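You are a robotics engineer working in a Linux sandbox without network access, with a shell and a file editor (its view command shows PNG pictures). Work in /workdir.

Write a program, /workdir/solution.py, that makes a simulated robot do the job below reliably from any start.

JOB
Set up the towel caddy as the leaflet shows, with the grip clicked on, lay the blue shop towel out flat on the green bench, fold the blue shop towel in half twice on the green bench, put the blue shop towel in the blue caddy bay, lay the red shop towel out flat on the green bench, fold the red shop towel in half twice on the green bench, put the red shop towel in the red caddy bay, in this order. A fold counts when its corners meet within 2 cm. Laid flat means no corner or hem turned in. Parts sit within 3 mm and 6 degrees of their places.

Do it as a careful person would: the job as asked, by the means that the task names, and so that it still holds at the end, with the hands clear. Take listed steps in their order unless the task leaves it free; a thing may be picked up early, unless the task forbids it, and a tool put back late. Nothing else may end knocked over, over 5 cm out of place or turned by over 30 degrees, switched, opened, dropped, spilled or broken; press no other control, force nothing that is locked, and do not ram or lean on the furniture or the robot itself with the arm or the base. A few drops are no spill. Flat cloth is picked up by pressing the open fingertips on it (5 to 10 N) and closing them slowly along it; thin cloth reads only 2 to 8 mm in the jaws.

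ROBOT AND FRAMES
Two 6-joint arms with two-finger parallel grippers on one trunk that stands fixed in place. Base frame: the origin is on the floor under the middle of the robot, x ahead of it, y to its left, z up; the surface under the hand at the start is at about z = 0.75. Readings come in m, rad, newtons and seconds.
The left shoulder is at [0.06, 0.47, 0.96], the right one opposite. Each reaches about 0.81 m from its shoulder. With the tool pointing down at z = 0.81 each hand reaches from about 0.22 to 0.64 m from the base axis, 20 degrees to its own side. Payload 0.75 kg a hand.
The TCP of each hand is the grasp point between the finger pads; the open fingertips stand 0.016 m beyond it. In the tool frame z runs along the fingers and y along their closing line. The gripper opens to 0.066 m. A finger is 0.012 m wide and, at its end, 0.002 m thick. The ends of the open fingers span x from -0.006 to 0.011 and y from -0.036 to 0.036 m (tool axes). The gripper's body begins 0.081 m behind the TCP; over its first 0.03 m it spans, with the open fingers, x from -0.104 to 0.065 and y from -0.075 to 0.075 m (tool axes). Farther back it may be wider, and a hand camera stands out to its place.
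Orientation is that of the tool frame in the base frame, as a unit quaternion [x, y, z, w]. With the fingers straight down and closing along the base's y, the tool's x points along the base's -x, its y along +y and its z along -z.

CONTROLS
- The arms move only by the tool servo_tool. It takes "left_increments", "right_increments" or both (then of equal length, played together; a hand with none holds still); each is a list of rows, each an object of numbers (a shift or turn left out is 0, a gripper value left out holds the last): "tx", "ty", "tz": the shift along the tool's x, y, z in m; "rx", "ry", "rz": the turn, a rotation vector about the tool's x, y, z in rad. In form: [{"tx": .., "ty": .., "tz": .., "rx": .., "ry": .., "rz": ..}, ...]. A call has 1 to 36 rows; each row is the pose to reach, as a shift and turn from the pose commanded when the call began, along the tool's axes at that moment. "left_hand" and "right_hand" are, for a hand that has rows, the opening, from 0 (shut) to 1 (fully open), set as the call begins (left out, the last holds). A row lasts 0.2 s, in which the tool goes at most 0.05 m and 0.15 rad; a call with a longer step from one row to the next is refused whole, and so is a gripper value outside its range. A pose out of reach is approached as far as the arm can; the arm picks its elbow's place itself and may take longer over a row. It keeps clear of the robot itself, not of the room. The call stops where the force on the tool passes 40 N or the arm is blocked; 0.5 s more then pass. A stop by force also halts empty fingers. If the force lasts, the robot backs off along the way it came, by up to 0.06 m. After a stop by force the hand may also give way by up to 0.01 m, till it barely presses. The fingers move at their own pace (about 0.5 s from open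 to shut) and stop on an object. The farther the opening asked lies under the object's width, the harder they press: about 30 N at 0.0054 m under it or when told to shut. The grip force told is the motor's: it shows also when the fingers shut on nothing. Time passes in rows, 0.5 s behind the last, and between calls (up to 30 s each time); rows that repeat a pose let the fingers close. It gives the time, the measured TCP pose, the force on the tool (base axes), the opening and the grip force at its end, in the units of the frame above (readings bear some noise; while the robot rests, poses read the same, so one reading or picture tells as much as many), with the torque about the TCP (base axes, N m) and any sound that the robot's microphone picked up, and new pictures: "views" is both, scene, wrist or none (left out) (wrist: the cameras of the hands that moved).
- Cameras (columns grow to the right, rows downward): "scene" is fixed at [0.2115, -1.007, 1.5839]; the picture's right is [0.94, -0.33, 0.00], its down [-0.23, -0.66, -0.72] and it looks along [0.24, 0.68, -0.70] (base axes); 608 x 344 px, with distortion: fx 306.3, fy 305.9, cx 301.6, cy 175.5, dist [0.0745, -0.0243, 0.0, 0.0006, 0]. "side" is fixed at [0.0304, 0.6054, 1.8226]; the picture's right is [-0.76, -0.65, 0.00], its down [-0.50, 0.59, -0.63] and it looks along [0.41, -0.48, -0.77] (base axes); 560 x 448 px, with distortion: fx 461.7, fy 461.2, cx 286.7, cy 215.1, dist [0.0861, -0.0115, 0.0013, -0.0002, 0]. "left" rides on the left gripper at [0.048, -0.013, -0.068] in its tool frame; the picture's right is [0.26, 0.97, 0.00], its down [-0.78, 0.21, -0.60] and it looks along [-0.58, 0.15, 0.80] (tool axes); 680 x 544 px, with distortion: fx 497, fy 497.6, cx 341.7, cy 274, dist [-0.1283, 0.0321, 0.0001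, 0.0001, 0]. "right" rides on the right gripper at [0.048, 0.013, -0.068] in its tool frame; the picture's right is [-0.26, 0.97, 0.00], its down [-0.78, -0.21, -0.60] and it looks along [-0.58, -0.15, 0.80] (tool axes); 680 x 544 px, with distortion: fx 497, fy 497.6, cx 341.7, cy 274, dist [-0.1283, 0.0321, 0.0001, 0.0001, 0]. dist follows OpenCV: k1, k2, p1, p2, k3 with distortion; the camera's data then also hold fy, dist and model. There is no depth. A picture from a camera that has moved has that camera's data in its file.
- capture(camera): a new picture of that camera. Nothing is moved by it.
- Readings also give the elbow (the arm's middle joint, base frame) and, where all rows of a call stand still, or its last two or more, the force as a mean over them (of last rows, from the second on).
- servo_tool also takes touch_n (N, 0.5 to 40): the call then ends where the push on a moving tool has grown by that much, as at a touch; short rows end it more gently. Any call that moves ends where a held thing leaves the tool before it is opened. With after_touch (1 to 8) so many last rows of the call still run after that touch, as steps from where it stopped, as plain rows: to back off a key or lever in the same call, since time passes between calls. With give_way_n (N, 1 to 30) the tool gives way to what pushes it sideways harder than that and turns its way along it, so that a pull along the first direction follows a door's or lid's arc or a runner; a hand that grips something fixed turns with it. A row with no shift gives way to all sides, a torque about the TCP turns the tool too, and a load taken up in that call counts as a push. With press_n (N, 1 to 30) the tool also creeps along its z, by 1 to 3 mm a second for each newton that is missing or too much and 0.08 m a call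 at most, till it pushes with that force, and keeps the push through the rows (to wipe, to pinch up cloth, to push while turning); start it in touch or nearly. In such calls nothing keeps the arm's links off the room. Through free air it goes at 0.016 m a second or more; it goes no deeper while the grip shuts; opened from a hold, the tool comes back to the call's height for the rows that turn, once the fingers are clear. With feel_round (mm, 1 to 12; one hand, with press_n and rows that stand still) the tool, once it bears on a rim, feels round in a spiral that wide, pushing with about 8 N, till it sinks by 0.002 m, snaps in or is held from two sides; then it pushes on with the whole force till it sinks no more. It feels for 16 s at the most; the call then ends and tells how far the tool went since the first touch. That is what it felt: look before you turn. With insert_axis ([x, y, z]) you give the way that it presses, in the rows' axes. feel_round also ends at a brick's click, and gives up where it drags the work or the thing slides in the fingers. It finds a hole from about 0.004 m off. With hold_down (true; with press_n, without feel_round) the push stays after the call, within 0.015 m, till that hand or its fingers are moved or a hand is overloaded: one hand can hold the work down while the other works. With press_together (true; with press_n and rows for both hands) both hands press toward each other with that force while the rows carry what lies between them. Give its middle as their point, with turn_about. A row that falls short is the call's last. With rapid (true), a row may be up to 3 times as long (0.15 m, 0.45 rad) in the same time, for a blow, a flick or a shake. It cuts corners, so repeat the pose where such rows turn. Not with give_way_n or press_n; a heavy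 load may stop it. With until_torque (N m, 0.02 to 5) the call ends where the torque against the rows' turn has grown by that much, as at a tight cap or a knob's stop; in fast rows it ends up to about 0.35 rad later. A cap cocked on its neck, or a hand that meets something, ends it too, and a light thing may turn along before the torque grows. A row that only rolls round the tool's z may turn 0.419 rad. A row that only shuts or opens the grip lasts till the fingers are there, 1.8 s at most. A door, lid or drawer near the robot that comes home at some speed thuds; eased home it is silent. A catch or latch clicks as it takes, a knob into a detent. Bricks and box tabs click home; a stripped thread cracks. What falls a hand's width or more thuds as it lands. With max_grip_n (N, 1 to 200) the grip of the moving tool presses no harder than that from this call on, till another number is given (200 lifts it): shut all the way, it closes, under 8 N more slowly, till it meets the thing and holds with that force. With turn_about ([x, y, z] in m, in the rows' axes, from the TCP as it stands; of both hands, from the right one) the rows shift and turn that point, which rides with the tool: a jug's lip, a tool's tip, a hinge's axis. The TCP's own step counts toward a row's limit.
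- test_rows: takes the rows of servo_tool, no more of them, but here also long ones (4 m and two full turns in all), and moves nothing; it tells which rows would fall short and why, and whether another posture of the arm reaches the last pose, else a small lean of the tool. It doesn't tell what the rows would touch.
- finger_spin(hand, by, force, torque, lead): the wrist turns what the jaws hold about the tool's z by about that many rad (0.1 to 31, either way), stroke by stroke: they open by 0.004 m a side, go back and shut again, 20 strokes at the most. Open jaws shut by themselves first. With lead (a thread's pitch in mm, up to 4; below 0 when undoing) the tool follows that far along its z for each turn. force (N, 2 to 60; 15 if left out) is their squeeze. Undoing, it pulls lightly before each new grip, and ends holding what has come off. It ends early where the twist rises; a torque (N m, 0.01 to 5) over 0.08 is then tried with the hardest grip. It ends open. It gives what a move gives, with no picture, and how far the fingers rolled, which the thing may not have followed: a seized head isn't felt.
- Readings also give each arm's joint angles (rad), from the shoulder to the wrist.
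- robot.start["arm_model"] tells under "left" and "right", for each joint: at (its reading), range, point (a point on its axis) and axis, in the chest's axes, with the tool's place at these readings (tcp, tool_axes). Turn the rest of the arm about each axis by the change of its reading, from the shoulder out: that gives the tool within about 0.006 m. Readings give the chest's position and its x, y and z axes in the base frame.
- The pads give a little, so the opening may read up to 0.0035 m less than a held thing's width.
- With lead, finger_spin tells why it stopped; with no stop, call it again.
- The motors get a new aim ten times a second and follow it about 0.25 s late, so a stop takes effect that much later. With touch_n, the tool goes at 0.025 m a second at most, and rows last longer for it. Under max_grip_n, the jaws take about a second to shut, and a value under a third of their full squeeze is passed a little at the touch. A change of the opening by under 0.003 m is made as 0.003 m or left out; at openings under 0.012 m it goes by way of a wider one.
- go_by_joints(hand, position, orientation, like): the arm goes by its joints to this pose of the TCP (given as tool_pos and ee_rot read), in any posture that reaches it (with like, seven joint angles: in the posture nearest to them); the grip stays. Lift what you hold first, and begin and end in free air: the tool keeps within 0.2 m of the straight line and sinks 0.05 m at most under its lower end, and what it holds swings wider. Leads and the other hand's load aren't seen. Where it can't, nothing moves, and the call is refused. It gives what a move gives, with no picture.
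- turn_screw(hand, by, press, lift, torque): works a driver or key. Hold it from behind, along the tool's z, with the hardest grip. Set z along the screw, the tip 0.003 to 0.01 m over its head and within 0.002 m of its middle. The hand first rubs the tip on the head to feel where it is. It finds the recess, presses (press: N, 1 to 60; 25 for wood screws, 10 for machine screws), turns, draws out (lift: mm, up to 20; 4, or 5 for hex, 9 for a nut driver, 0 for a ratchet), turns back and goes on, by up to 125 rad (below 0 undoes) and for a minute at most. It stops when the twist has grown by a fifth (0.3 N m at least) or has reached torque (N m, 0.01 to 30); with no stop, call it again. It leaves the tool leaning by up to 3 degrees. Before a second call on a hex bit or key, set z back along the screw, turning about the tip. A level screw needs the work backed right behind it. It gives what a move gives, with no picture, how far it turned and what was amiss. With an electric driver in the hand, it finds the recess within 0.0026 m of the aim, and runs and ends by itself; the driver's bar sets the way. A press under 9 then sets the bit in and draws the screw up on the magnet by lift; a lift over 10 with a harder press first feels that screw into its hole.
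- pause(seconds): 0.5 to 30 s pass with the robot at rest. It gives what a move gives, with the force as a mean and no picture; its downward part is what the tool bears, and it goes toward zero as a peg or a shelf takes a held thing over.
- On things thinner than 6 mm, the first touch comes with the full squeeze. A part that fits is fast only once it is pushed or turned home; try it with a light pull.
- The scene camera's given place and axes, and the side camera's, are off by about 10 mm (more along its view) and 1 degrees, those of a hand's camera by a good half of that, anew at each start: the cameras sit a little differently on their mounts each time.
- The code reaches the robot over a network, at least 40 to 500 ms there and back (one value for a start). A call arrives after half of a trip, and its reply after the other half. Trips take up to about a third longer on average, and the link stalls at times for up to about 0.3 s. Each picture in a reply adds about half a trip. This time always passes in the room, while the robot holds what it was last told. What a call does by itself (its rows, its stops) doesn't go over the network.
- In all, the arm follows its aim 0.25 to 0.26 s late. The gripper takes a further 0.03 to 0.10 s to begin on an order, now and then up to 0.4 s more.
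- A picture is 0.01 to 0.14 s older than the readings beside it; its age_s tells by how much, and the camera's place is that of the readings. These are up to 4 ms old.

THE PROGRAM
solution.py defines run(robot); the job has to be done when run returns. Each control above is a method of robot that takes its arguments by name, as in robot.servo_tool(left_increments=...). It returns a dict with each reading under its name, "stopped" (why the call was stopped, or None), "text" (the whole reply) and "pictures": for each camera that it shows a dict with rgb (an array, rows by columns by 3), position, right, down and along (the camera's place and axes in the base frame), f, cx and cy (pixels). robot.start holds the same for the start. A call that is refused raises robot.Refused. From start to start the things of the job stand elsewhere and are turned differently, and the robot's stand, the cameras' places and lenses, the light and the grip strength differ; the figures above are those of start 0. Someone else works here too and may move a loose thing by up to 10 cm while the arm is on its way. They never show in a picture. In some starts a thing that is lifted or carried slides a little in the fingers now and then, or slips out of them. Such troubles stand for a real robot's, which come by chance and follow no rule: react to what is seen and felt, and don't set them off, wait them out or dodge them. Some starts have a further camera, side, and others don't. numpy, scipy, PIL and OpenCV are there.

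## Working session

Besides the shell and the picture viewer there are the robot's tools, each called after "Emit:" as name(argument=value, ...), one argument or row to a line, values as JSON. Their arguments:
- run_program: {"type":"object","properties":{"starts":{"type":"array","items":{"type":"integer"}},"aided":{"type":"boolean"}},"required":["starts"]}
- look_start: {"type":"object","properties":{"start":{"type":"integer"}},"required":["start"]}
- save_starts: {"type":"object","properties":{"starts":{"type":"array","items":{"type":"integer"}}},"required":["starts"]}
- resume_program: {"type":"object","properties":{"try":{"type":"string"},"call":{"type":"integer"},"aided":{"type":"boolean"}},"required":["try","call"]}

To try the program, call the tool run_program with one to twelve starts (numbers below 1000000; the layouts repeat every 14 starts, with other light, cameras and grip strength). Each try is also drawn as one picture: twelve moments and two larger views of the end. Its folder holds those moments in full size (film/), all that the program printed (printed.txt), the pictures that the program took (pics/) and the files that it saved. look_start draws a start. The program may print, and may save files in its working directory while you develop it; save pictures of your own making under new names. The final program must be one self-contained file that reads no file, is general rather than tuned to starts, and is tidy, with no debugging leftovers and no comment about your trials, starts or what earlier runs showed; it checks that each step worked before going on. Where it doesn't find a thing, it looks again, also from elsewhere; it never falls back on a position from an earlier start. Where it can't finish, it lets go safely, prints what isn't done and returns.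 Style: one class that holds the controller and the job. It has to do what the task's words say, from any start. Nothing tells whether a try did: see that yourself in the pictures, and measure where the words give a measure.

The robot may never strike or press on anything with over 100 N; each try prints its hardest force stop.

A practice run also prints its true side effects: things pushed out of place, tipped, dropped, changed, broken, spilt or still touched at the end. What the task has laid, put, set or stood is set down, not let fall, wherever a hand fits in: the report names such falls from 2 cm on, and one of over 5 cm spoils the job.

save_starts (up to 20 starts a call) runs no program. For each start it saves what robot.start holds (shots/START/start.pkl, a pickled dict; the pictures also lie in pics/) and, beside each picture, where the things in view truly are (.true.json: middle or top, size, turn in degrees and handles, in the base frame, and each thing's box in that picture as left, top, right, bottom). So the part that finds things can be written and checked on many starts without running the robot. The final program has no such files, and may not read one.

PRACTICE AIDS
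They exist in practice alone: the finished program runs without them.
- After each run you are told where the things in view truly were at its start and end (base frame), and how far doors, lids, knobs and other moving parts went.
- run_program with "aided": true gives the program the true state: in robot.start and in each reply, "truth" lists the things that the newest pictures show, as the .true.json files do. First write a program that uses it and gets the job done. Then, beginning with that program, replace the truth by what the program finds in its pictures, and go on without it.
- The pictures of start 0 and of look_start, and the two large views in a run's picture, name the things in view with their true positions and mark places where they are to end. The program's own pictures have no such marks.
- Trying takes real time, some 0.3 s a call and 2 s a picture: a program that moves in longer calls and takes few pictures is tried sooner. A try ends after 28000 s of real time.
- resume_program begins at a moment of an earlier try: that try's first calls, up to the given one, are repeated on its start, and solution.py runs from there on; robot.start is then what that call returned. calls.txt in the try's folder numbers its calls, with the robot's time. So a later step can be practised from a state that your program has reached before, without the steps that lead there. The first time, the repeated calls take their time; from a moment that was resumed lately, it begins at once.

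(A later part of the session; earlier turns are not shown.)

Emit:
run_program(
  starts=[197,198,199,200,201,202,203,204,205,206,207,208],
  aided=true,
)

```text
start 197: the program ran to its end; ended at 443 s after 277 calls; force stops 3, the hardest at 48 N; side effects: none; picture: runs/076_start197/film.png
truly, at the start (base frame, m): towel caddy middle [0.417, -0.382, 0.772], turned -82.0 degrees; caddy divider middle [0.605, -0.355, 0.792], turned -82.0 degrees; blue name clip middle [0.28, -0.401, 0.776], turned -82.0 degrees; red name clip middle [0.375, -0.388, 0.776], turned -82.0 degrees; divider grip middle [0.466, -0.375, 0.769], turned -82.0 degrees; blue shop towel middle [0.297, 0.231, 0.768], its own corners [[0.32, 0.31, 0.751], [0.263, 0.245, 0.751], [0.245, 0.111, 0.751], [0.38, 0.222, 0.751]], 24% lying open; green bench top [0.52, -0.05, 0.75], turned -90.0 degrees; blue caddy bay top [0.318, -0.396, 0.756], turned -82.0 degrees; red shop towel middle [0.499, 0.257, 0.767], its own corners [[0.396, 0.22, 0.752], [0.456, 0.223, 0.751], [0.594, 0.3, 0.751], [0.478, 0.359, 0.751]], 28% lying open; red caddy bay top [0.51, -0.369, 0.756], turned -82.0 degrees
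truly, at the end (base frame, m): towel caddy middle [0.417, -0.382, 0.772], turned -82.0 degrees; caddy divider middle [0.605, -0.355, 0.792], turned -82.0 degrees; blue name clip middle [0.28, -0.401, 0.776], turned -82.0 degrees; red name clip middle [0.375, -0.388, 0.776], turned -82.0 degrees; divider grip middle [0.466, -0.375, 0.769], turned -82.0 degrees; blue shop towel middle [0.395, -0.017, 0.752], its own corners [[0.531, -0.077, 0.751], [0.265, -0.091, 0.751], [0.267, -0.09, 0.755], [0.532, -0.074, 0.753]], 50% lying open; green bench top [0.52, -0.05, 0.75], turned -90.0 degrees; blue caddy bay top [0.318, -0.396, 0.756], turned -82.0 degrees; red shop towel middle [0.499, 0.257, 0.767], its own corners [[0.396, 0.22, 0.752], [0.456, 0.223, 0.751], [0.594, 0.3, 0.751], [0.478, 0.359, 0.751]], 28% lying open; red caddy bay top [0.51, -0.369, 0.756], turned -82.0 degrees

start 198: the program ran to its end; ended at 451 s after 287 calls; force stops 4, the hardest at 46 N; side effects: none; picture: runs/076_start198/film.png
truly, at the start (base frame, m): towel caddy middle [0.427, -0.388, 0.772], turned -96.0 degrees; caddy divider middle [0.616, -0.408, 0.792], turned -96.0 degrees; blue name clip middle [0.29, -0.374, 0.776], turned -96.0 degrees; red name clip middle [0.385, -0.384, 0.776], turned -96.0 degrees; divider grip middle [0.477, -0.393, 0.769], turned -96.0 degrees; blue shop towel middle [0.297, 0.231, 0.768], its own corners [[0.32, 0.31, 0.751], [0.263, 0.245, 0.751], [0.245, 0.111, 0.751], [0.38, 0.222, 0.751]], 24% lying open; green bench top [0.52, -0.05, 0.75], turned -90.0 degrees; blue caddy bay top [0.328, -0.378, 0.756], turned -96.0 degrees; red shop towel middle [0.499, 0.257, 0.767], its own corners [[0.396, 0.22, 0.752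], [0.456, 0.223, 0.751], [0.594, 0.3, 0.751], [0.478, 0.359, 0.751]], 28% lying open; red caddy bay top [0.52, -0.398, 0.756], turned -96.0 degrees
truly, at the end (base frame, m): towel caddy middle [0.427, -0.388, 0.772], turned -96.0 degrees; caddy divider middle [0.616, -0.408, 0.792], turned -96.0 degrees; blue name clip middle [0.29, -0.374, 0.776], turned -96.0 degrees; red name clip middle [0.385, -0.384, 0.776], turned -96.0 degrees; divider grip middle [0.477, -0.393, 0.769], turned -96.0 degrees; blue shop towel middle [0.408, -0.025, 0.753], its own corners [[0.546, -0.084, 0.751], [0.279, -0.096, 0.751], [0.279, -0.098, 0.756], [0.542, -0.084, 0.753]], 50% lying open; green bench top [0.52, -0.05, 0.75], turned -90.0 degrees; blue caddy bay top [0.328, -0.378, 0.756], turned -96.0 degrees; red shop towel middle [0.499, 0.257, 0.767], its own corners [[0.396, 0.22, 0.752], [0.456, 0.223, 0.751], [0.594, 0.3, 0.751], [0.478, 0.359, 0.751]], 28% lying open; red caddy bay top [0.52, -0.398, 0.756], turned -96.0 degrees

start 199: the program ran to its end; ended at 511 s after 288 calls; force stops 4, the hardest at 44 N; side effects: none; picture: runs/076_start199/film.png
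truly, at the start (base frame, m): towel caddy middle [0.408, -0.375, 0.772], turned -91.0 degrees; caddy divider middle [0.598, -0.376, 0.792], turned -91.0 degrees; blue name clip middle [0.27, -0.373, 0.776], turned -91.0 degrees; red name clip middle [0.366, -0.374, 0.776], turned -91.0 degrees; divider grip middle [0.458, -0.375, 0.769], turned -91.0 degrees; blue shop towel middle [0.297, 0.231, 0.768], its own corners [[0.32, 0.31, 0.751], [0.263, 0.245, 0.751], [0.245, 0.111, 0.751], [0.38, 0.222, 0.751]], 24% lying open; green bench top [0.52, -0.05, 0.75], turned -90.0 degrees; blue caddy bay top [0.308, -0.374, 0.756], turned -91.0 degrees; red shop towel middle [0.499, 0.257, 0.767], its own corners [[0.396, 0.22, 0.752], [0.456, 0.223, 0.751], [0.594, 0.3, 0.751], [0.478, 0.359, 0.751]], 28% lying open; red caddy bay top [0.502, -0.376, 0.756], turned -91.0 degrees; towel caddy leaflet middle [0.735, -0.35, 0.883], turned -91.0 degrees
truly, at the end (base frame, m): towel caddy middle [0.408, -0.375, 0.772], turned -91.0 degrees; caddy divider middle [0.598, -0.376, 0.792], turned -91.0 degrees; blue name clip middle [0.27, -0.373, 0.776], turned -91.0 degrees; red name clip middle [0.366, -0.374, 0.776], turned -91.0 degrees; divider grip middle [0.458, -0.375, 0.769], turned -91.0 degrees; blue shop towel middle [0.399, -0.029, 0.752], its own corners [[0.537, -0.085, 0.751], [0.272, -0.105, 0.751], [0.272, -0.106, 0.755], [0.536, -0.083, 0.753]], 50% lying open; green bench top [0.52, -0.05, 0.75], turned -90.0 degrees; blue caddy bay top [0.308, -0.374, 0.756], turned -91.0 degrees; red shop towel middle [0.499, 0.257, 0.767], its own corners [[0.396, 0.22, 0.752], [0.456, 0.223, 0.751], [0.594, 0.3, 0.751], [0.478, 0.359, 0.751]], 28% lying open;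 red caddy bay top [0.502, -0.376, 0.756], turned -91.0 degrees

start 200: the program ran to its end; ended at 408 s after 292 calls; force stops 5, the hardest at 43 N; side effects: none; picture: runs/076_start200/film.png
truly, at the start (base frame, m): towel caddy middle [0.429, -0.403, 0.772], turned -94.0 degrees; caddy divider middle [0.618, -0.418, 0.792], turned -94.0 degrees; blue name clip middle [0.291, -0.393, 0.776], turned -94.0 degrees; red name clip middle [0.387, -0.4, 0.776], turned -94.0 degrees; divider grip middle [0.479, -0.407, 0.769], turned -94.0 degrees; blue shop towel middle [0.297, 0.231, 0.768], its own corners [[0.32, 0.31, 0.751], [0.263, 0.245, 0.751], [0.245, 0.111, 0.751], [0.38, 0.222, 0.751]], 24% lying open; green bench top [0.52, -0.05, 0.75], turned -90.0 degrees; blue caddy bay top [0.329, -0.396, 0.756], turned -94.0 degrees; red shop towel middle [0.499, 0.257, 0.767], its own corners [[0.396, 0.22, 0.752], [0.456, 0.223, 0.751], [0.594, 0.3, 0.751], [0.478, 0.359, 0.751]], 28% lying open; red caddy bay top [0.522, -0.411, 0.756], turned -94.0 degrees; mug middle [0.39, -0.77, 0.972], turned -120.0 degrees; towel caddy leaflet middle [0.759, -0.38, 0.883], turned -90.0 degrees; mug middle [0.57, -0.75, 0.972], turned -160.0 degrees
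truly, at the end (base frame, m): towel caddy middle [0.429, -0.403, 0.772], turned -94.0 degrees; caddy divider middle [0.618, -0.418, 0.792], turned -94.0 degrees; blue name clip middle [0.291, -0.393, 0.776], turned -94.0 degrees; red name clip middle [0.387, -0.4, 0.776], turned -94.0 degrees; divider grip middle [0.479, -0.407, 0.769], turned -94.0 degrees; blue shop towel middle [0.4, -0.023, 0.752], its own corners [[0.538, -0.084, 0.751], [0.267, -0.095, 0.751], [0.273, -0.098, 0.755], [0.536, -0.083, 0.753]], 51% lying open; green bench top [0.52, -0.05, 0.75], turned -90.0 degrees; blue caddy bay top [0.329, -0.396, 0.756], turned -94.0 degrees; red shop towel middle [0.499, 0.257, 0.767], its own corners [[0.396, 0.22, 0.752], [0.456, 0.223, 0.751], [0.594, 0.3, 0.751], [0.478, 0.359, 0.751]], 28% lying open; red caddy bay top [0.522, -0.411, 0.756], turned -94.0 degrees

start 201: the program ran to its end; ended at 441 s after 292 calls; force stops 5, the hardest at 43 N; side effects: none; picture: runs/076_start201/film.png
truly, at the start (base frame, m): towel caddy middle [0.402, -0.376, 0.772], turned -94.0 degrees; caddy divider middle [0.591, -0.388, 0.792], turned -94.0 degrees; blue name clip middle [0.264, -0.368, 0.776], turned -94.0 degrees; red name clip middle [0.36, -0.374, 0.776], turned -94.0 degrees; divider grip middle [0.452, -0.38, 0.769], turned -94.0 degrees; blue shop towel middle [0.297, 0.231, 0.768], its own corners [[0.32, 0.31, 0.751], [0.263, 0.245, 0.751], [0.245, 0.111, 0.751], [0.38, 0.222, 0.751]], 24% lying open; green bench top [0.52, -0.05, 0.75], turned -90.0 degrees; blue caddy bay top [0.302, -0.37, 0.756], turned -94.0 degrees; red shop towel middle [0.499, 0.257, 0.767], its own corners [[0.396, 0.22, 0.752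], [0.456, 0.223, 0.751], [0.594, 0.3, 0.751], [0.478, 0.359, 0.751]], 28% lying open; red caddy bay top [0.495, -0.382, 0.756], turned -94.0 degrees
truly, at the end (base frame, m): towel caddy middle [0.402, -0.376, 0.772], turned -94.0 degrees; caddy divider middle [0.591, -0.388, 0.792], turned -94.0 degrees; blue name clip middle [0.264, -0.368, 0.776], turned -94.0 degrees; red name clip middle [0.36, -0.374, 0.776], turned -94.0 degrees; divider grip middle [0.452, -0.38, 0.769], turned -94.0 degrees; blue shop towel middle [0.409, -0.023, 0.752], its own corners [[0.544, -0.085, 0.751], [0.274, -0.092, 0.751], [0.279, -0.093, 0.756], [0.544, -0.086, 0.752]], 51% lying open; green bench top [0.52, -0.05, 0.75], turned -90.0 degrees; blue caddy bay top [0.302, -0.37, 0.756], turned -94.0 degrees; red shop towel middle [0.499, 0.257, 0.767], its own corners [[0.396, 0.22, 0.752], [0.456, 0.223, 0.751], [0.594, 0.3, 0.751], [0.478, 0.359, 0.751]], 28% lying open; red caddy bay top [0.495, -0.382, 0.756], turned -94.0 degrees

start 202: the program ran to its end; ended at 611 s after 344 calls; force stops 6, the hardest at 48 N; side effects: none; picture: runs/076_start202/film.png
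truly, at the start (base frame, m): towel caddy middle [0.406, -0.4, 0.772], turned -89.0 degrees; caddy divider middle [0.596, -0.398, 0.792], turned -89.0 degrees; blue name clip middle [0.268, -0.401, 0.776], turned -89.0 degrees; red name clip middle [0.364, -0.4, 0.776], turned -89.0 degrees; divider grip middle [0.456, -0.399, 0.769], turned -89.0 degrees; blue shop towel middle [0.297, 0.231, 0.768], its own corners [[0.32, 0.31, 0.751], [0.263, 0.245, 0.751], [0.245, 0.111, 0.751], [0.38, 0.222, 0.751]], 24% lying open; blue caddy bay top [0.306, -0.401, 0.756], turned -89.0 degrees; red shop towel middle [0.499, 0.257, 0.767], its own corners [[0.396, 0.22, 0.752], [0.456, 0.223, 0.751], [0.594, 0.3, 0.751], [0.478, 0.359, 0.751]], 28% lying open; red caddy bay top [0.5, -0.399, 0.756], turned -89.0 degrees
truly, at the end (base frame, m): towel caddy middle [0.406, -0.4, 0.772], turned -89.0 degrees; caddy divider middle [0.596, -0.398, 0.792], turned -89.0 degrees; blue name clip middle [0.268, -0.401, 0.776], turned -89.0 degrees; red name clip middle [0.364, -0.4, 0.776], turned -89.0 degrees; divider grip middle [0.456, -0.399, 0.769], turned -89.0 degrees; blue shop towel middle [0.399, -0.028, 0.752], its own corners [[0.54, -0.084, 0.751], [0.269, -0.102, 0.751], [0.273, -0.103, 0.755], [0.535, -0.085, 0.756]], 51% lying open; green bench top [0.52, -0.05, 0.75], turned -90.0 degrees; blue caddy bay top [0.306, -0.401, 0.756], turned -89.0 degrees; red shop towel middle [0.499, 0.257, 0.767], its own corners [[0.396, 0.22, 0.752], [0.456, 0.223, 0.751], [0.594, 0.3, 0.751], [0.478, 0.359, 0.751]], 28% lying open; red caddy bay top [0.5, -0.399, 0.756], turned -89.0 degrees

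start 203: the program ran to its end; ended at 402 s after 281 calls; force stops 4, the hardest at 42 N; side effects: none; picture: runs/076_start203/film.png
truly, at the start (base frame, m): towel caddy middle [0.422, -0.408, 0.772], turned -100.0 degrees; caddy divider middle [0.61, -0.44, 0.792], turned -100.0 degrees; blue name clip middle [0.286, -0.384, 0.776], turned -100.0 degrees; red name clip middle [0.381, -0.4, 0.776], turned -100.0 degrees; divider grip middle [0.472, -0.416, 0.769], turned -100.0 degrees; blue shop towel middle [0.297, 0.231, 0.768], its own corners [[0.32, 0.31, 0.751], [0.263, 0.245, 0.751], [0.245, 0.111, 0.751], [0.38, 0.222, 0.751]], 24% lying open; green bench top [0.52, -0.05, 0.75], turned -90.0 degrees; blue caddy bay top [0.324, -0.391, 0.756], turned -100.0 degrees; red shop towel middle [0.499, 0.257, 0.767], its own corners [[0.396, 0.22, 0.752], [0.456, 0.223, 0.751], [0.594, 0.3, 0.751], [0.478, 0.359, 0.751]], 28% lying open; red caddy bay top [0.515, -0.424, 0.756], turned -100.0 degrees
truly, at the end (base frame, m): towel caddy middle [0.422, -0.408, 0.772], turned -100.0 degrees; caddy divider middle [0.61, -0.44, 0.792], turned -100.0 degrees; blue name clip middle [0.286, -0.384, 0.776], turned -100.0 degrees; red name clip middle [0.381, -0.4, 0.776], turned -100.0 degrees; divider grip middle [0.472, -0.416, 0.769], turned -100.0 degrees; blue shop towel middle [0.404, -0.021, 0.752], its own corners [[0.543, -0.075, 0.751], [0.281, -0.097, 0.751], [0.279, -0.1, 0.758], [0.543, -0.078, 0.752]], 51% lying open; green bench top [0.52, -0.05, 0.75], turned -90.0 degrees; blue caddy bay top [0.324, -0.391, 0.756], turned -100.0 degrees; red shop towel middle [0.499, 0.257, 0.767], its own corners [[0.396, 0.22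, 0.752], [0.456, 0.223, 0.751], [0.594, 0.3, 0.751], [0.478, 0.359, 0.751]], 28% lying open; red caddy bay top [0.515, -0.424, 0.756], turned -100.0 degrees

start 204: the program ran to its end; ended at 440 s after 288 calls; force stops 4, the hardest at 54 N; side effects: none; picture: runs/076_start204/film.png
truly, at the start (base frame, m): towel caddy middle [0.422, -0.39, 0.772], turned -95.0 degrees; caddy divider middle [0.611, -0.407, 0.792], turned -95.0 degrees; blue name clip middle [0.285, -0.377, 0.776], turned -95.0 degrees; red name clip middle [0.38, -0.386, 0.776], turned -95.0 degrees; divider grip middle [0.472, -0.394, 0.769], turned -95.0 degrees; blue shop towel middle [0.297, 0.231, 0.768], its own corners [[0.32, 0.31, 0.751], [0.263, 0.245, 0.751], [0.245, 0.111, 0.751], [0.38, 0.222, 0.751]], 24% lying open; green bench top [0.52, -0.05, 0.75], turned -90.0 degrees; blue caddy bay top [0.322, -0.381, 0.756], turned -95.0 degrees; red shop towel middle [0.499, 0.257, 0.767], its own corners [[0.396, 0.22, 0.752], [0.456, 0.223, 0.751], [0.594, 0.3, 0.751], [0.478, 0.359, 0.751]], 28% lying open; red caddy bay top [0.516, -0.398, 0.756], turned -95.0 degrees; towel caddy leaflet middle [0.759, -0.38, 0.883], turned -90.0 degrees
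truly, at the end (base frame, m): towel caddy middle [0.422, -0.39, 0.772], turned -95.0 degrees; caddy divider middle [0.611, -0.407, 0.792], turned -95.0 degrees; blue name clip middle [0.285, -0.377, 0.776], turned -95.0 degrees; red name clip middle [0.38, -0.386, 0.776], turned -95.0 degrees; divider grip middle [0.472, -0.394, 0.769], turned -95.0 degrees; blue shop towel middle [0.407, -0.027, 0.753], its own corners [[0.543, -0.088, 0.751], [0.279, -0.101, 0.751], [0.278, -0.099, 0.758], [0.542, -0.085, 0.753]], 50% lying open; green bench top [0.52, -0.05, 0.75], turned -90.0 degrees; blue caddy bay top [0.322, -0.381, 0.756], turned -95.0 degrees; red shop towel middle [0.499, 0.257, 0.767], its own corners [[0.396, 0.22, 0.752], [0.456, 0.223, 0.751], [0.594, 0.3, 0.751], [0.478, 0.359, 0.751]], 28% lying open; red caddy bay top [0.516, -0.398, 0.756], turned -95.0 degrees

start 205: the program ran to its end; ended at 484 s after 291 calls; force stops 5, the hardest at 45 N; side effects: none; picture: runs/076_start205/film.png
truly, at the start (base frame, m): towel caddy middle [0.417, -0.402, 0.772], turned -100.0 degrees; caddy divider middle [0.604, -0.435, 0.792], turned -100.0 degrees; blue name clip middle [0.281, -0.378, 0.776], turned -100.0 degrees; red name clip middle [0.375, -0.395, 0.776], turned -100.0 degrees; divider grip middle [0.466, -0.411, 0.769], turned -100.0 degrees; blue shop towel middle [0.297, 0.231, 0.768], its own corners [[0.32, 0.31, 0.751], [0.263, 0.245, 0.751], [0.245, 0.111, 0.751], [0.38, 0.222, 0.751]], 24% lying open; green bench top [0.52, -0.05, 0.75], turned -90.0 degrees; blue caddy bay top [0.318, -0.385, 0.756], turned -100.0 degrees; red shop towel middle [0.499, 0.257, 0.767], its own corners [[0.396,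 0.22, 0.752], [0.456, 0.223, 0.751], [0.594, 0.3, 0.751], [0.478, 0.359, 0.751]], 28% lying open; red caddy bay top [0.509, -0.418, 0.756], turned -100.0 degrees; towel caddy leaflet middle [0.756, -0.386, 0.883], turned -90.0 degrees
truly, at the end (base frame, m): towel caddy middle [0.417, -0.402, 0.772], turned -100.0 degrees; caddy divider middle [0.604, -0.435, 0.792], turned -100.0 degrees; blue name clip middle [0.281, -0.378, 0.776], turned -100.0 degrees; red name clip middle [0.375, -0.395, 0.776], turned -100.0 degrees; divider grip middle [0.466, -0.411, 0.769], turned -100.0 degrees; blue shop towel middle [0.398, -0.031, 0.752], its own corners [[0.535, -0.089, 0.751], [0.271, -0.105, 0.751], [0.271, -0.107, 0.757], [0.534, -0.089, 0.754]], 50% lying open; green bench top [0.52, -0.05, 0.75], turned -90.0 degrees; blue caddy bay top [0.318, -0.385, 0.756], turned -100.0 degrees; red shop towel middle [0.499, 0.257, 0.767], its own corners [[0.396, 0.22, 0.752], [0.456, 0.223, 0.751], [0.594, 0.3, 0.751], [0.478, 0.359, 0.751]], 28% lying open; red caddy bay top [0.509, -0.418, 0.756], turned -100.0 degrees

start 206: the program ran to its end; ended at 421 s after 289 calls; force stops 4, the hardest at 48 N; side effects: none; picture: runs/076_start206/film.png
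truly, at the start (base frame, m): towel caddy middle [0.414, -0.405, 0.772], turned -104.0 degrees; caddy divider middle [0.599, -0.45, 0.792], turned -104.0 degrees; blue name clip middle [0.28, -0.373, 0.776], turned -104.0 degrees; red name clip middle [0.374, -0.396, 0.776], turned -104.0 degrees; divider grip middle [0.463, -0.417, 0.769], turned -104.0 degrees; blue shop towel middle [0.297, 0.231, 0.768], its own corners [[0.32, 0.31, 0.751], [0.263, 0.245, 0.751], [0.245, 0.111, 0.751], [0.38, 0.222, 0.751]], 24% lying open; green bench top [0.52, -0.05, 0.75], turned -90.0 degrees; blue caddy bay top [0.317, -0.382, 0.756], turned -104.0 degrees; red shop towel middle [0.499, 0.257, 0.767], its own corners [[0.396, 0.22, 0.752], [0.456, 0.223, 0.751], [0.594, 0.3, 0.751], [0.478, 0.359, 0.751]], 28% lying open; red caddy bay top [0.506, -0.427, 0.756], turned -104.0 degrees; towel caddy leaflet middle [0.759, -0.38, 0.883], turned -90.0 degrees; mug middle [0.39, -0.77, 0.972], turned -120.0 degrees; mug middle [0.57, -0.75, 0.972], turned -160.0 degrees
truly, at the end (base frame, m): towel caddy middle [0.414, -0.405, 0.772], turned -104.0 degrees; caddy divider middle [0.599, -0.45, 0.792], turned -104.0 degrees; blue name clip middle [0.28, -0.373, 0.776], turned -104.0 degrees; red name clip middle [0.374, -0.396, 0.776], turned -104.0 degrees; divider grip middle [0.463, -0.417, 0.769], turned -104.0 degrees; blue shop towel middle [0.4, -0.024, 0.752], its own corners [[0.535, -0.086, 0.751], [0.267, -0.096, 0.751], [0.272, -0.097, 0.757], [0.535, -0.086, 0.753]], 49% lying open; green bench top [0.52, -0.05, 0.75], turned -90.0 degrees; blue caddy bay top [0.317, -0.382, 0.756], turned -104.0 degrees; red shop towel middle [0.499, 0.257, 0.767], its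 own corners [[0.396, 0.22, 0.752], [0.456, 0.223, 0.751], [0.594, 0.3, 0.751], [0.478, 0.359, 0.751]], 28% lying open; red caddy bay top [0.506, -0.427, 0.756], turned -104.0 degrees

start 207: the program ran to its end; ended at 437 s after 291 calls; force stops 5, the hardest at 51 N; side effects: none; picture: runs/076_start207/film.png
truly, at the start (base frame, m): towel caddy middle [0.396, -0.402, 0.772], turned -87.0 degrees; caddy divider middle [0.586, -0.393, 0.792], turned -87.0 degrees; blue name clip middle [0.258, -0.408, 0.776], turned -87.0 degrees; red name clip middle [0.354, -0.404, 0.776], turned -87.0 degrees; divider grip middle [0.446, -0.399, 0.769], turned -87.0 degrees; blue shop towel middle [0.296, 0.231, 0.768], its own corners [[0.32, 0.31, 0.751], [0.263, 0.245, 0.751], [0.245, 0.111, 0.751], [0.38, 0.222, 0.751]], 24% lying open; green bench top [0.52, -0.05, 0.75], turned -90.0 degrees; blue caddy bay top [0.296, -0.406, 0.756], turned -87.0 degrees; red shop towel middle [0.499, 0.257, 0.767], its own corners [[0.396, 0.221, 0.752], [0.456, 0.223, 0.751], [0.594, 0.3, 0.751], [0.478, 0.359, 0.751]], 28% lying open; red caddy bay top [0.49, -0.398, 0.756], turned -87.0 degrees; towel caddy leaflet middle [0.745, -0.369, 0.883], turned -87.0 degrees; mug middle [0.39, -0.77, 0.972], turned -120.0 degrees
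truly, at the end (base frame, m): towel caddy middle [0.396, -0.402, 0.772], turned -87.0 degrees; caddy divider middle [0.586, -0.393, 0.792], turned -87.0 degrees; blue name clip middle [0.258, -0.408, 0.776], turned -87.0 degrees; red name clip middle [0.354, -0.404, 0.776], turned -87.0 degrees; divider grip middle [0.446, -0.399, 0.769], turned -87.0 degrees; blue shop towel middle [0.407, -0.028, 0.752], its own corners [[0.545, -0.084, 0.751], [0.282, -0.108, 0.751], [0.282, -0.107, 0.753], [0.545, -0.083, 0.756]], 51% lying open; green bench top [0.52, -0.05, 0.75], turned -90.0 degrees; blue caddy bay top [0.296, -0.406, 0.756], turned -87.0 degrees; red shop towel middle [0.499, 0.257, 0.767], its own corners [[0.396, 0.221, 0.752], [0.456, 0.223, 0.751], [0.594, 0.3, 0.751], [0.478, 0.359, 0.751]], 28% lying open; red caddy bay top [0.49, -0.398, 0.756], turned -87.0 degrees

start 208: the program ran to its end; ended at 436 s after 287 calls; force stops 4, the hardest at 48 N; side effects: none; picture: runs/076_start208/film.png
truly, at the start (base frame, m): towel caddy middle [0.406, -0.404, 0.772], turned -95.0 degrees; caddy divider middle [0.595, -0.419, 0.792], turned -95.0 degrees; blue name clip middle [0.268, -0.393, 0.776], turned -95.0 degrees; red name clip middle [0.364, -0.401, 0.776], turned -95.0 degrees; divider grip middle [0.456, -0.408, 0.769], turned -95.0 degrees; blue shop towel middle [0.297, 0.231, 0.768], its own corners [[0.32, 0.31, 0.751], [0.263, 0.245, 0.751], [0.245, 0.111, 0.751], [0.38, 0.222, 0.751]], 24% lying open; green bench top [0.52, -0.05, 0.75], turned -90.0 degrees; blue caddy bay top [0.306, -0.396, 0.756], turned -95.0 degrees; red shop towel middle [0.499, 0.257, 0.767], its own corners [[0.396, 0.22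, 0.752], [0.456, 0.223, 0.751], [0.594, 0.3, 0.751], [0.478, 0.359, 0.751]], 28% lying open; red caddy bay top [0.499, -0.412, 0.756], turned -95.0 degrees
truly, at the end (base frame, m): towel caddy middle [0.406, -0.404, 0.772], turned -95.0 degrees; caddy divider middle [0.595, -0.419, 0.792], turned -95.0 degrees; blue name clip middle [0.268, -0.393, 0.776], turned -95.0 degrees; red name clip middle [0.364, -0.401, 0.776], turned -95.0 degrees; divider grip middle [0.456, -0.408, 0.769], turned -95.0 degrees; blue shop towel middle [0.405, -0.029, 0.752], its own corners [[0.54, -0.09, 0.751], [0.277, -0.103, 0.751], [0.278, -0.103, 0.757], [0.539, -0.089, 0.753]], 51% lying open; green bench top [0.52, -0.05, 0.75], turned -90.0 degrees; blue caddy bay top [0.306, -0.396, 0.756], turned -95.0 degrees; red shop towel middle [0.499, 0.257, 0.767], its own corners [[0.396, 0.22, 0.752], [0.456, 0.223, 0.751], [0.594, 0.3, 0.751], [0.478, 0.359, 0.751]], 28% lying open; red caddy bay top [0.499, -0.412, 0.756], turned -95.0 degrees
```

```bash
cd /workdir && ls runs | tail -15 && cat exp10.py && grep -h TRIAL runs/076_start197/log.txt | head -12
```

```text
075_start194
075_start195
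075_start196
076_start197
076_start198
076_start199
076_start200
076_start201
076_start202
076_start203
076_start204
076_start205
076_start206
076_start207
076_start208
from exp6 import *
REC=[dict(n='F25',F=25),dict(n='F25pin',F=25,pin=True),dict(n='fast15',F=15,sq=200),dict(n='F25flat',F=25,pitch=0.0),dict(n='F25in9',F=25,inset=.009),dict(n='F4',F=4)]
class Done(Exception): pass
class Exp10(Dev):
    def truth(s,tag): pass
    def corners(s):
        s.robot.capture(camera='side' if s.has_side else 'scene'); return np.array(s.true(s.colour+' shop towel')['own_corners'])
    def trial(s,node,n,F,pin=False,sq=30,pitch=.55,inset=.020,w=.038):
        A=s.corners(); o=np.argsort(-A[:,0]); far,near=at(A[o[:2]].mean(0),0),at(A[o[2:]].mean(0),0); ahead=unit(far-near); left=np.cross(UP,ahead)
        p=far-(10-node)*SIDE/20*ahead if node>0 else near+(10+node)*SIDE/20*ahead
        G={'right':SimpleNamespace(point=p+inset*left,along=left,inward=ahead,pitch=pitch)}
        if pin:
            G=s.plan_grips({'left':(p+.116*left,-left,ahead),'right':(p+inset*left,left,ahead)},.35)
            if not G: s.log('no grips',node); return
        else: s.park('left')
        P={h:s.grip_pose(g,tilt=LEVEL) for h,g in G.items()}
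        for h in P: s.jump(h,raised(P[h],.06))
        s.move({h:raised(P[h],.04) for h in P},grip={h:(w/JAW if h=='right' else 0.0) for h in P})
        if pin: s.touch_down({'left':P['left']},8)
        s.touch_down({'right':P['right']},F); f=s.state['right_contact_force']
        st=s.hold(['right'],2,grip={'right':.019/JAW},max_grip_n=sq)
        s.log('TRIAL',n,node,'force',f,'w',s.width('right'),st,'off',(A[o[:2]][np.argsort(A[o[:2],2])]@ahead*1000).round(),(A[o[2:]][np.argsort(A[o[2:],2])]@ahead*1000).round())
        im=s.robot.capture(camera='right')['pictures']['right']['rgb']; cv2.imwrite(f'w_blue_{n}_r.png',np.ascontiguousarray(im[::-1,::-1,::-1]))
        s.follow({'right':[P['right']]*2},forces={'right':-6*UP},grip={'right':(w+.003)/JAW})
        s.move({h:raised(P[h],.06) for h in P},.15)
    def fold(s,towel,folds):
        if folds==1 and abs(s.square_of(towel,SIDE/2)[1])<.3:
            for k,node in enumerate((2,-1,5,-4,8,-7)):
                try: s.trial(node,**REC[(k+K)%6])
                except (JobError,s.robot.Refused) as e: s.log('TROUBLE',node,e)
            raise Done
        return super().fold(towel,folds)
[229 388s] TRIAL F4 2 force [-5.4, -4.6, 12.8] w 0.0185 None off [529.0, 531.0] [254.0, 255.0]
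[238 398s] TRIAL F25 -1 force [-0.4, -2.1, 2.5] w 0.0179 None off [528.0, 530.0] [255.0, 255.0]
[251 415s] TRIAL F25pin 5 force [-5.0, -3.9, 2.4] w 0.0184 None off [526.0, 528.0] [255.0, 255.0]
[263 429s] TRIAL fast15 -4 force [-6.2, -7.1, 31.2] w 0.018 None off [524.0, 525.0] [260.0, 261.0]
[273 439s] TRIAL F25in9 -7 force [-4.5, -6.9, 25.2] w 0.0185 None off [526.0, 527.0] [260.0, 262.0]
```

```bash
cd /workdir && wc -l src/* && cat src/p0_head.py 2>/dev/null || ls src
```

```text
   194 src/p0_head.py
    82 src/p1_init.py
   184 src/p2_motion.py
   199 src/p3_vision.py
   125 src/p4_calib.py
   318 src/p5_caddy.py
   143 src/p6_towel_vision.py
   635 src/p7_towel.py
  1880 total
"""Sets up the towel caddy, then flattens, folds and stows the two shop towels.

World coordinates are the robot's base frame. The caddy's frame has its origin on the bench
under the caddy's middle, u along the caddy toward the RED bay, v to the left and z up.
A pose is a pair (position, rotation matrix).
"""
import itertools
from types import SimpleNamespace

import cv2
import numpy as np
from scipy import ndimage
from scipy.optimize import least_squares
from scipy.spatial.transform import Rotation

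HANDS = ("left", "right")
UP = np.array([0.0, 0.0, 1.0])
BENCH_Z = 0.75
JAW = 0.066                      # full opening
FINGERTIP = np.array([0.0039, 0.0, 0.0155])
PAD = FINGERTIP - [0, 0, 0.006]  # where a held part pivots

# Arm: the six live joints among the seven readings, and how stiffly their motors hold (N m/rad).
JOINTS = [0, 1, 3, 4, 5, 6]
STIFFNESS = np.array([80.0, 135.0, 200.0, 30.0, 60.0, 12.0])
ROW_TIME, ROW_SHIFT, ROW_TURN, MAX_ROWS = 0.2, 0.049, 0.147, 36

# Where the hands wait, and their views of the caddy for calibration: the TCP's offset from the
# caddy's middle (m), then yaw, pitch and roll (degrees).
PARKED = {"left": (0.27, 0.40, 1.05), "right": (0.27, -0.45, 1.08)}
CADDY_VIEWS = {
    "right": [(0.04, -0.08, 0.21, 85, 12, 10), (0.01, -0.08, 0.22, 70, -5, 35), (-0.09, 0.12, 0.25, 70, -40, -35),
              (-0.18, 0.04, 0.19, 5, 35, 10), (-0.09, 0.23, 0.20, -30, 30, -35), (-0.01, 0.14, 0.19, -55, 0, -35),
              (0.06, -0.03, 0.34, -110, -40, -25), (-0.14, -0.01, 0.24, -105, -35, 40)],
    "left": [(0.03, 0.48, 0.22, -120, 40, 35), (-0.10, 0.46, 0.38, -125, 10, 50), (-0.15, 0.33, 0.29, -120, -25, 40),
             (-0.01, 0.39, 0.19, -60, 40, -50), (-0.13, 0.27, 0.27, 0, -35, -50), (-0.13, 0.38, 0.24, 0, -10, -50)]}

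# How far the joints' zeros, the camera's place and turn and the shoulder's place and tilt may be off.
CALIBRATION_SPREAD = [0.015] * 3 + [0.06, 0.04, 0.04] + [0.01] * 3 + [0.015] * 3 + [0.005, 0.005, 0.002] + [0.006] * 2

# The caddy, in its own frame.
CADDY_U, CADDY_V, RIM, FLOOR = 0.206, 0.101, 0.045, 0.006
LABELS = {"red": 0.094, "blue": -0.100}
SPARE_SLOT = (0.190, 0.0, FLOOR)

# Looks at the caddy: the place (u, v), the camera's distance and the hand's yaw and pitch (degrees).
SURVEYS = [[(0.10, 0, 0.30, 0, -5), (-0.04, 0, 0.30, 0, -50), (-0.10, 0, 0.28, 0, -28)],
           [(0.08, 0, 0.33, 90, -20), (-0.08, 0, 0.33, 90, -20), (0, 0, 0.33, -80, -20), (0.16, 0, 0.25, 0, -15)],
           [(0, 0, 0.36, 0, -30), (-0.1, 0.2, 0.33, 0, -25), (0.12, 0.2, 0.33, 0, -10), (-0.1, -0.17, 0.3, 0, -25),
            (0.1, -0.17, 0.3, 0, -10)]]
STANDING = [0.01, 0.01, 0.0002, 0.002, 0.002, 0.1]      # how far a standing part may be from a guess

# The parts, in the leaflet's order. Each is a plate across the caddy with its origin in the middle of
# its foot: half of its outline (v, z), its thickness and how its edges are rounded. hold is the height
# of the fingertips on it and entry its height over the seat where it first meets the caddy. It goes in
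# leaning toward +u or -u, so that one edge catches while it slides in from beside its place.
CLIP = dict(outline=[(0.025, 0), (0.025, 0.040)], thick=0.015, rounded=0.0005, hold=0.029, by_ends=True,
            entry=0.030, notch=0.008, feel=2, push=8)
DIVIDER = SimpleNamespace(
    name="divider", colour="brown", outline=[(0.094, 0), (0.094, 0.039), (0.045, 0.060), (0.030, 0.060), (0.030, 0.072)],
    thick=0.008, rounded=0.0, hold=0.050, by_ends=False, pitch=0.0, seat=(0, 0, FLOOR), pause=0.05, entry=0.039,
    notch=0.0, lean=0.26, beside=-0.0025, feel=4, push=4, view=(0.0, 0, 0.27, 0, 5))
GRIP = SimpleNamespace(
    name="grip", colour="grey", outline=[(0.042, 0), (0.042, 0.026)], thick=0.020, rounded=0.003, hold=0.010,
    by_ends=False, pitch=0.0, seat=(0, 0, 0.066), pause=0.0, entry=0.012, notch=0.0, lean=-0.26, beside=-0.003,
    feel=4, push=28, view=(0.02, 0, 0.27, 0, 5))
PARTS = [DIVIDER, GRIP,
         SimpleNamespace(name="red clip", colour="red", pitch=0.1, seat=(0.203, 0, 0.015), pause=-0.17, lean=-0.26,
                         beside=-0.003, view=(0.15, 0, 0.22, 0, 0), **CLIP),
         SimpleNamespace(name="blue clip", colour="blue", pitch=-0.3, seat=(-0.203, 0, 0.015), pause=0.0, lean=0.26,
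                         beside=0.003, view=(-0.15, 0, 0.22, 170, 0), **CLIP)]

# The towels: their side, and the middle of the place where they are laid out and folded.
SIDE = 0.276
WORK = np.array([0.405, -0.015, BENCH_Z])
TOWEL_PLACES = [(0.40, 0.25), WORK[:2], (0.62, 0.05), (0.62, 0.38), (0.28, 0.42), (0.40, -0.38)]
TOWEL_VIEWS = [("right", (0.3, -0.45)), ("left", (0.3, 0.45)), ("left", (-0.5, 0.0))]
INSET = 0.011                    # from a towel's side to the hand on its hem
LEVEL = -0.01                    # the tilt at which both fingertips of a leaning hand press alike
CURL = 0.008                     # how far a flat corner may seem to fall short

# Ways of held cloth, along the direction in which it is laid. A hem: its run from the middle of the work
# place and its height. A towel that hangs from its middle, for each fold: run and height as shares of the
# hanging length. LEANS is how far the fingers trail there, so that both halves land alike.
LIFT = [(-0.075, 0.22), (-0.135, 0.31), (-0.17, 0.30)]
LAY = [(-0.17, 0.27), (-0.12, 0.25), (-0.06, 0.22), (0.0, 0.16), (0.055, 0.085), (0.095, 0.035), (0.135, 0.006)]
DRAPES = [[(0.0, 1.2), (0.16, 1.06), (0.56, 0.97), (0.97, 0.85), (1.33, 0.63), (1.69, 0.33), (1.97, 0.06)],
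          [(0.0, 1.27), (0.19, 1.12), (0.67, 1.01), (1.25, 0.87), (1.63, 0.65), (1.97, 0.35), (2.2, 0.07)]]
LEANS = np.array([0.8, 0.8, 0.8, 0.7, 0.5, 0.25, 0.1])
TUNE = SimpleNamespace(bites=(0.040, 0.055), seed=(0.035, 0.016), nips=5, nip=12, aside=0.0, stow=1, force_redo=False, insets=(0.020, 0.020), way=1, lean=1.0, shift=0.0,
                       scoop=0.054, tilt=0.05, force=4, release=0.6, steps=16, passes=3, redo=False, until=3,
                       edge=0.005, inset=0.011, flip=1, over=0.005, slack=0.0005)

# Where a folded towel waits beside the caddy (v), the way of its spine from there over the caddy's side
# into the bay (v, z), and the looks at the bays.
STAGE = 0.225
STOWS = [[],
         [(0.185, 0.03, 0), (0.15, 0.065, 0), (0.105, 0.088, 0), (0.06, 0.092, 0), (0.02, 0.075, 0), (-0.008, 0.045, 0), (-0.028, 0.013, 0)],
         [(0.185, 0.03, 0), (0.16, 0.085, 0.15), (0.125, 0.14, 0.3), (0.07, 0.158, 0.3), (0.056, 0.115, 0.3), (0.03, 0.092, 0.3),
          (0.003, 0.065, 0.25), (-0.016, 0.038, 0.12), (-0.028, 0.013, 0)],
         [(0.185, 0.03, 0), (0.155, 0.08, 0.3), (0.115, 0.125, 0.6), (0.055, 0.135, 0.7), (0.035, 0.10, 0.7), (0.01, 0.072, 0.55),
          (-0.012, 0.042, 0.3), (-0.028, 0.013, 0)]]
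BAY_VIEWS = {colour: [(u, 0, 0.33, 90, -35), (u, 0, 0.33, -135, -35)] for colour, u in LABELS.items()}


class JobError(Exception):
    """A step could not be finished."""


def turn(vector):
    """Rotation matrix of a rotation vector."""
    return cv2.Rodrigues(np.asarray(vector, float))[0]


def turn_of(matrix):
    """Rotation vector of a rotation matrix."""
    return Rotation.from_matrix(matrix).as_rotvec()


def unit(vector):
    vector = np.asarray(vector, float)
    return vector / (np.linalg.norm(vector, axis=-1, keepdims=True) + 1e-12)


def wrap(angle):
    return (angle + np.pi) % (2 * np.pi) - np.pi


def heading(angle):
    return np.array([np.cos(angle), np.sin(angle), 0.0])


def bearing(vector):
    return float(np.arctan2(vector[1], vector[0]))


def at(point, height):
    """The point above the bench at this height."""
    return np.array([point[0], point[1], BENCH_Z + height])


def hand_down(yaw, pitch=0.0, roll=0.0):
    """Fingers down, the camera looking toward yaw; pitch leans them ahead, roll to the left."""
    return turn([0, 0, yaw]) @ turn([0, -pitch, 0]) @ turn([roll, 0, 0]) @ np.diag([-1.0, 1.0, -1.0])


def fingertips_at(point, rotation):
    """The tool's pose that puts the fingertips at the point."""
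    return np.asarray(point, float) - rotation @ FINGERTIP, rotation


def fingertips_of(pose):
    return pose[0] + pose[1] @ FINGERTIP


def fingertips_over(point, rotation, height=0.0):
    """The tool's pose with the fingertips over the point and their lowest corner at this height."""
    return fingertips_at(at(point, height + 0.005 * abs(rotation[2, 0])), rotation)


def body_of(pose):
    """The corners of a box round the gripper's body."""
    return pose[0] + np.array(list(itertools.product((-0.105, 0.07), (-0.075, 0.075), (-0.081, -0.14)))) @ pose[1].T


def placed(u=0.0, v=0.0, z=0.0):
    return np.array([u, v, z], float), np.eye(3)


def raised(pose, height):
    return pose[0] + height * UP, pose[1]


def compose(a, b):
    return a[0] + a[1] @ b[0], a[1] @ b[1]


def invert(a):
    return -a[1].T @ a[0], a[1].T


def blend(a, b, share):
    return a[0] + share * (b[0] - a[0]), turn(share * turn_of(b[1] @ a[1].T)) @ a[1]


def nudge(pose, step):
    """The pose shifted and turned in place by a six-vector in the outer frame."""
    return pose[0] + step[:3], turn(step[3:]) @ pose[1]


def gap(a, b):
    """The six-vector that nudges pose a into pose b."""
    return np.r_[b[0] - a[0], turn_of(b[1] @ a[1].T)]
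```

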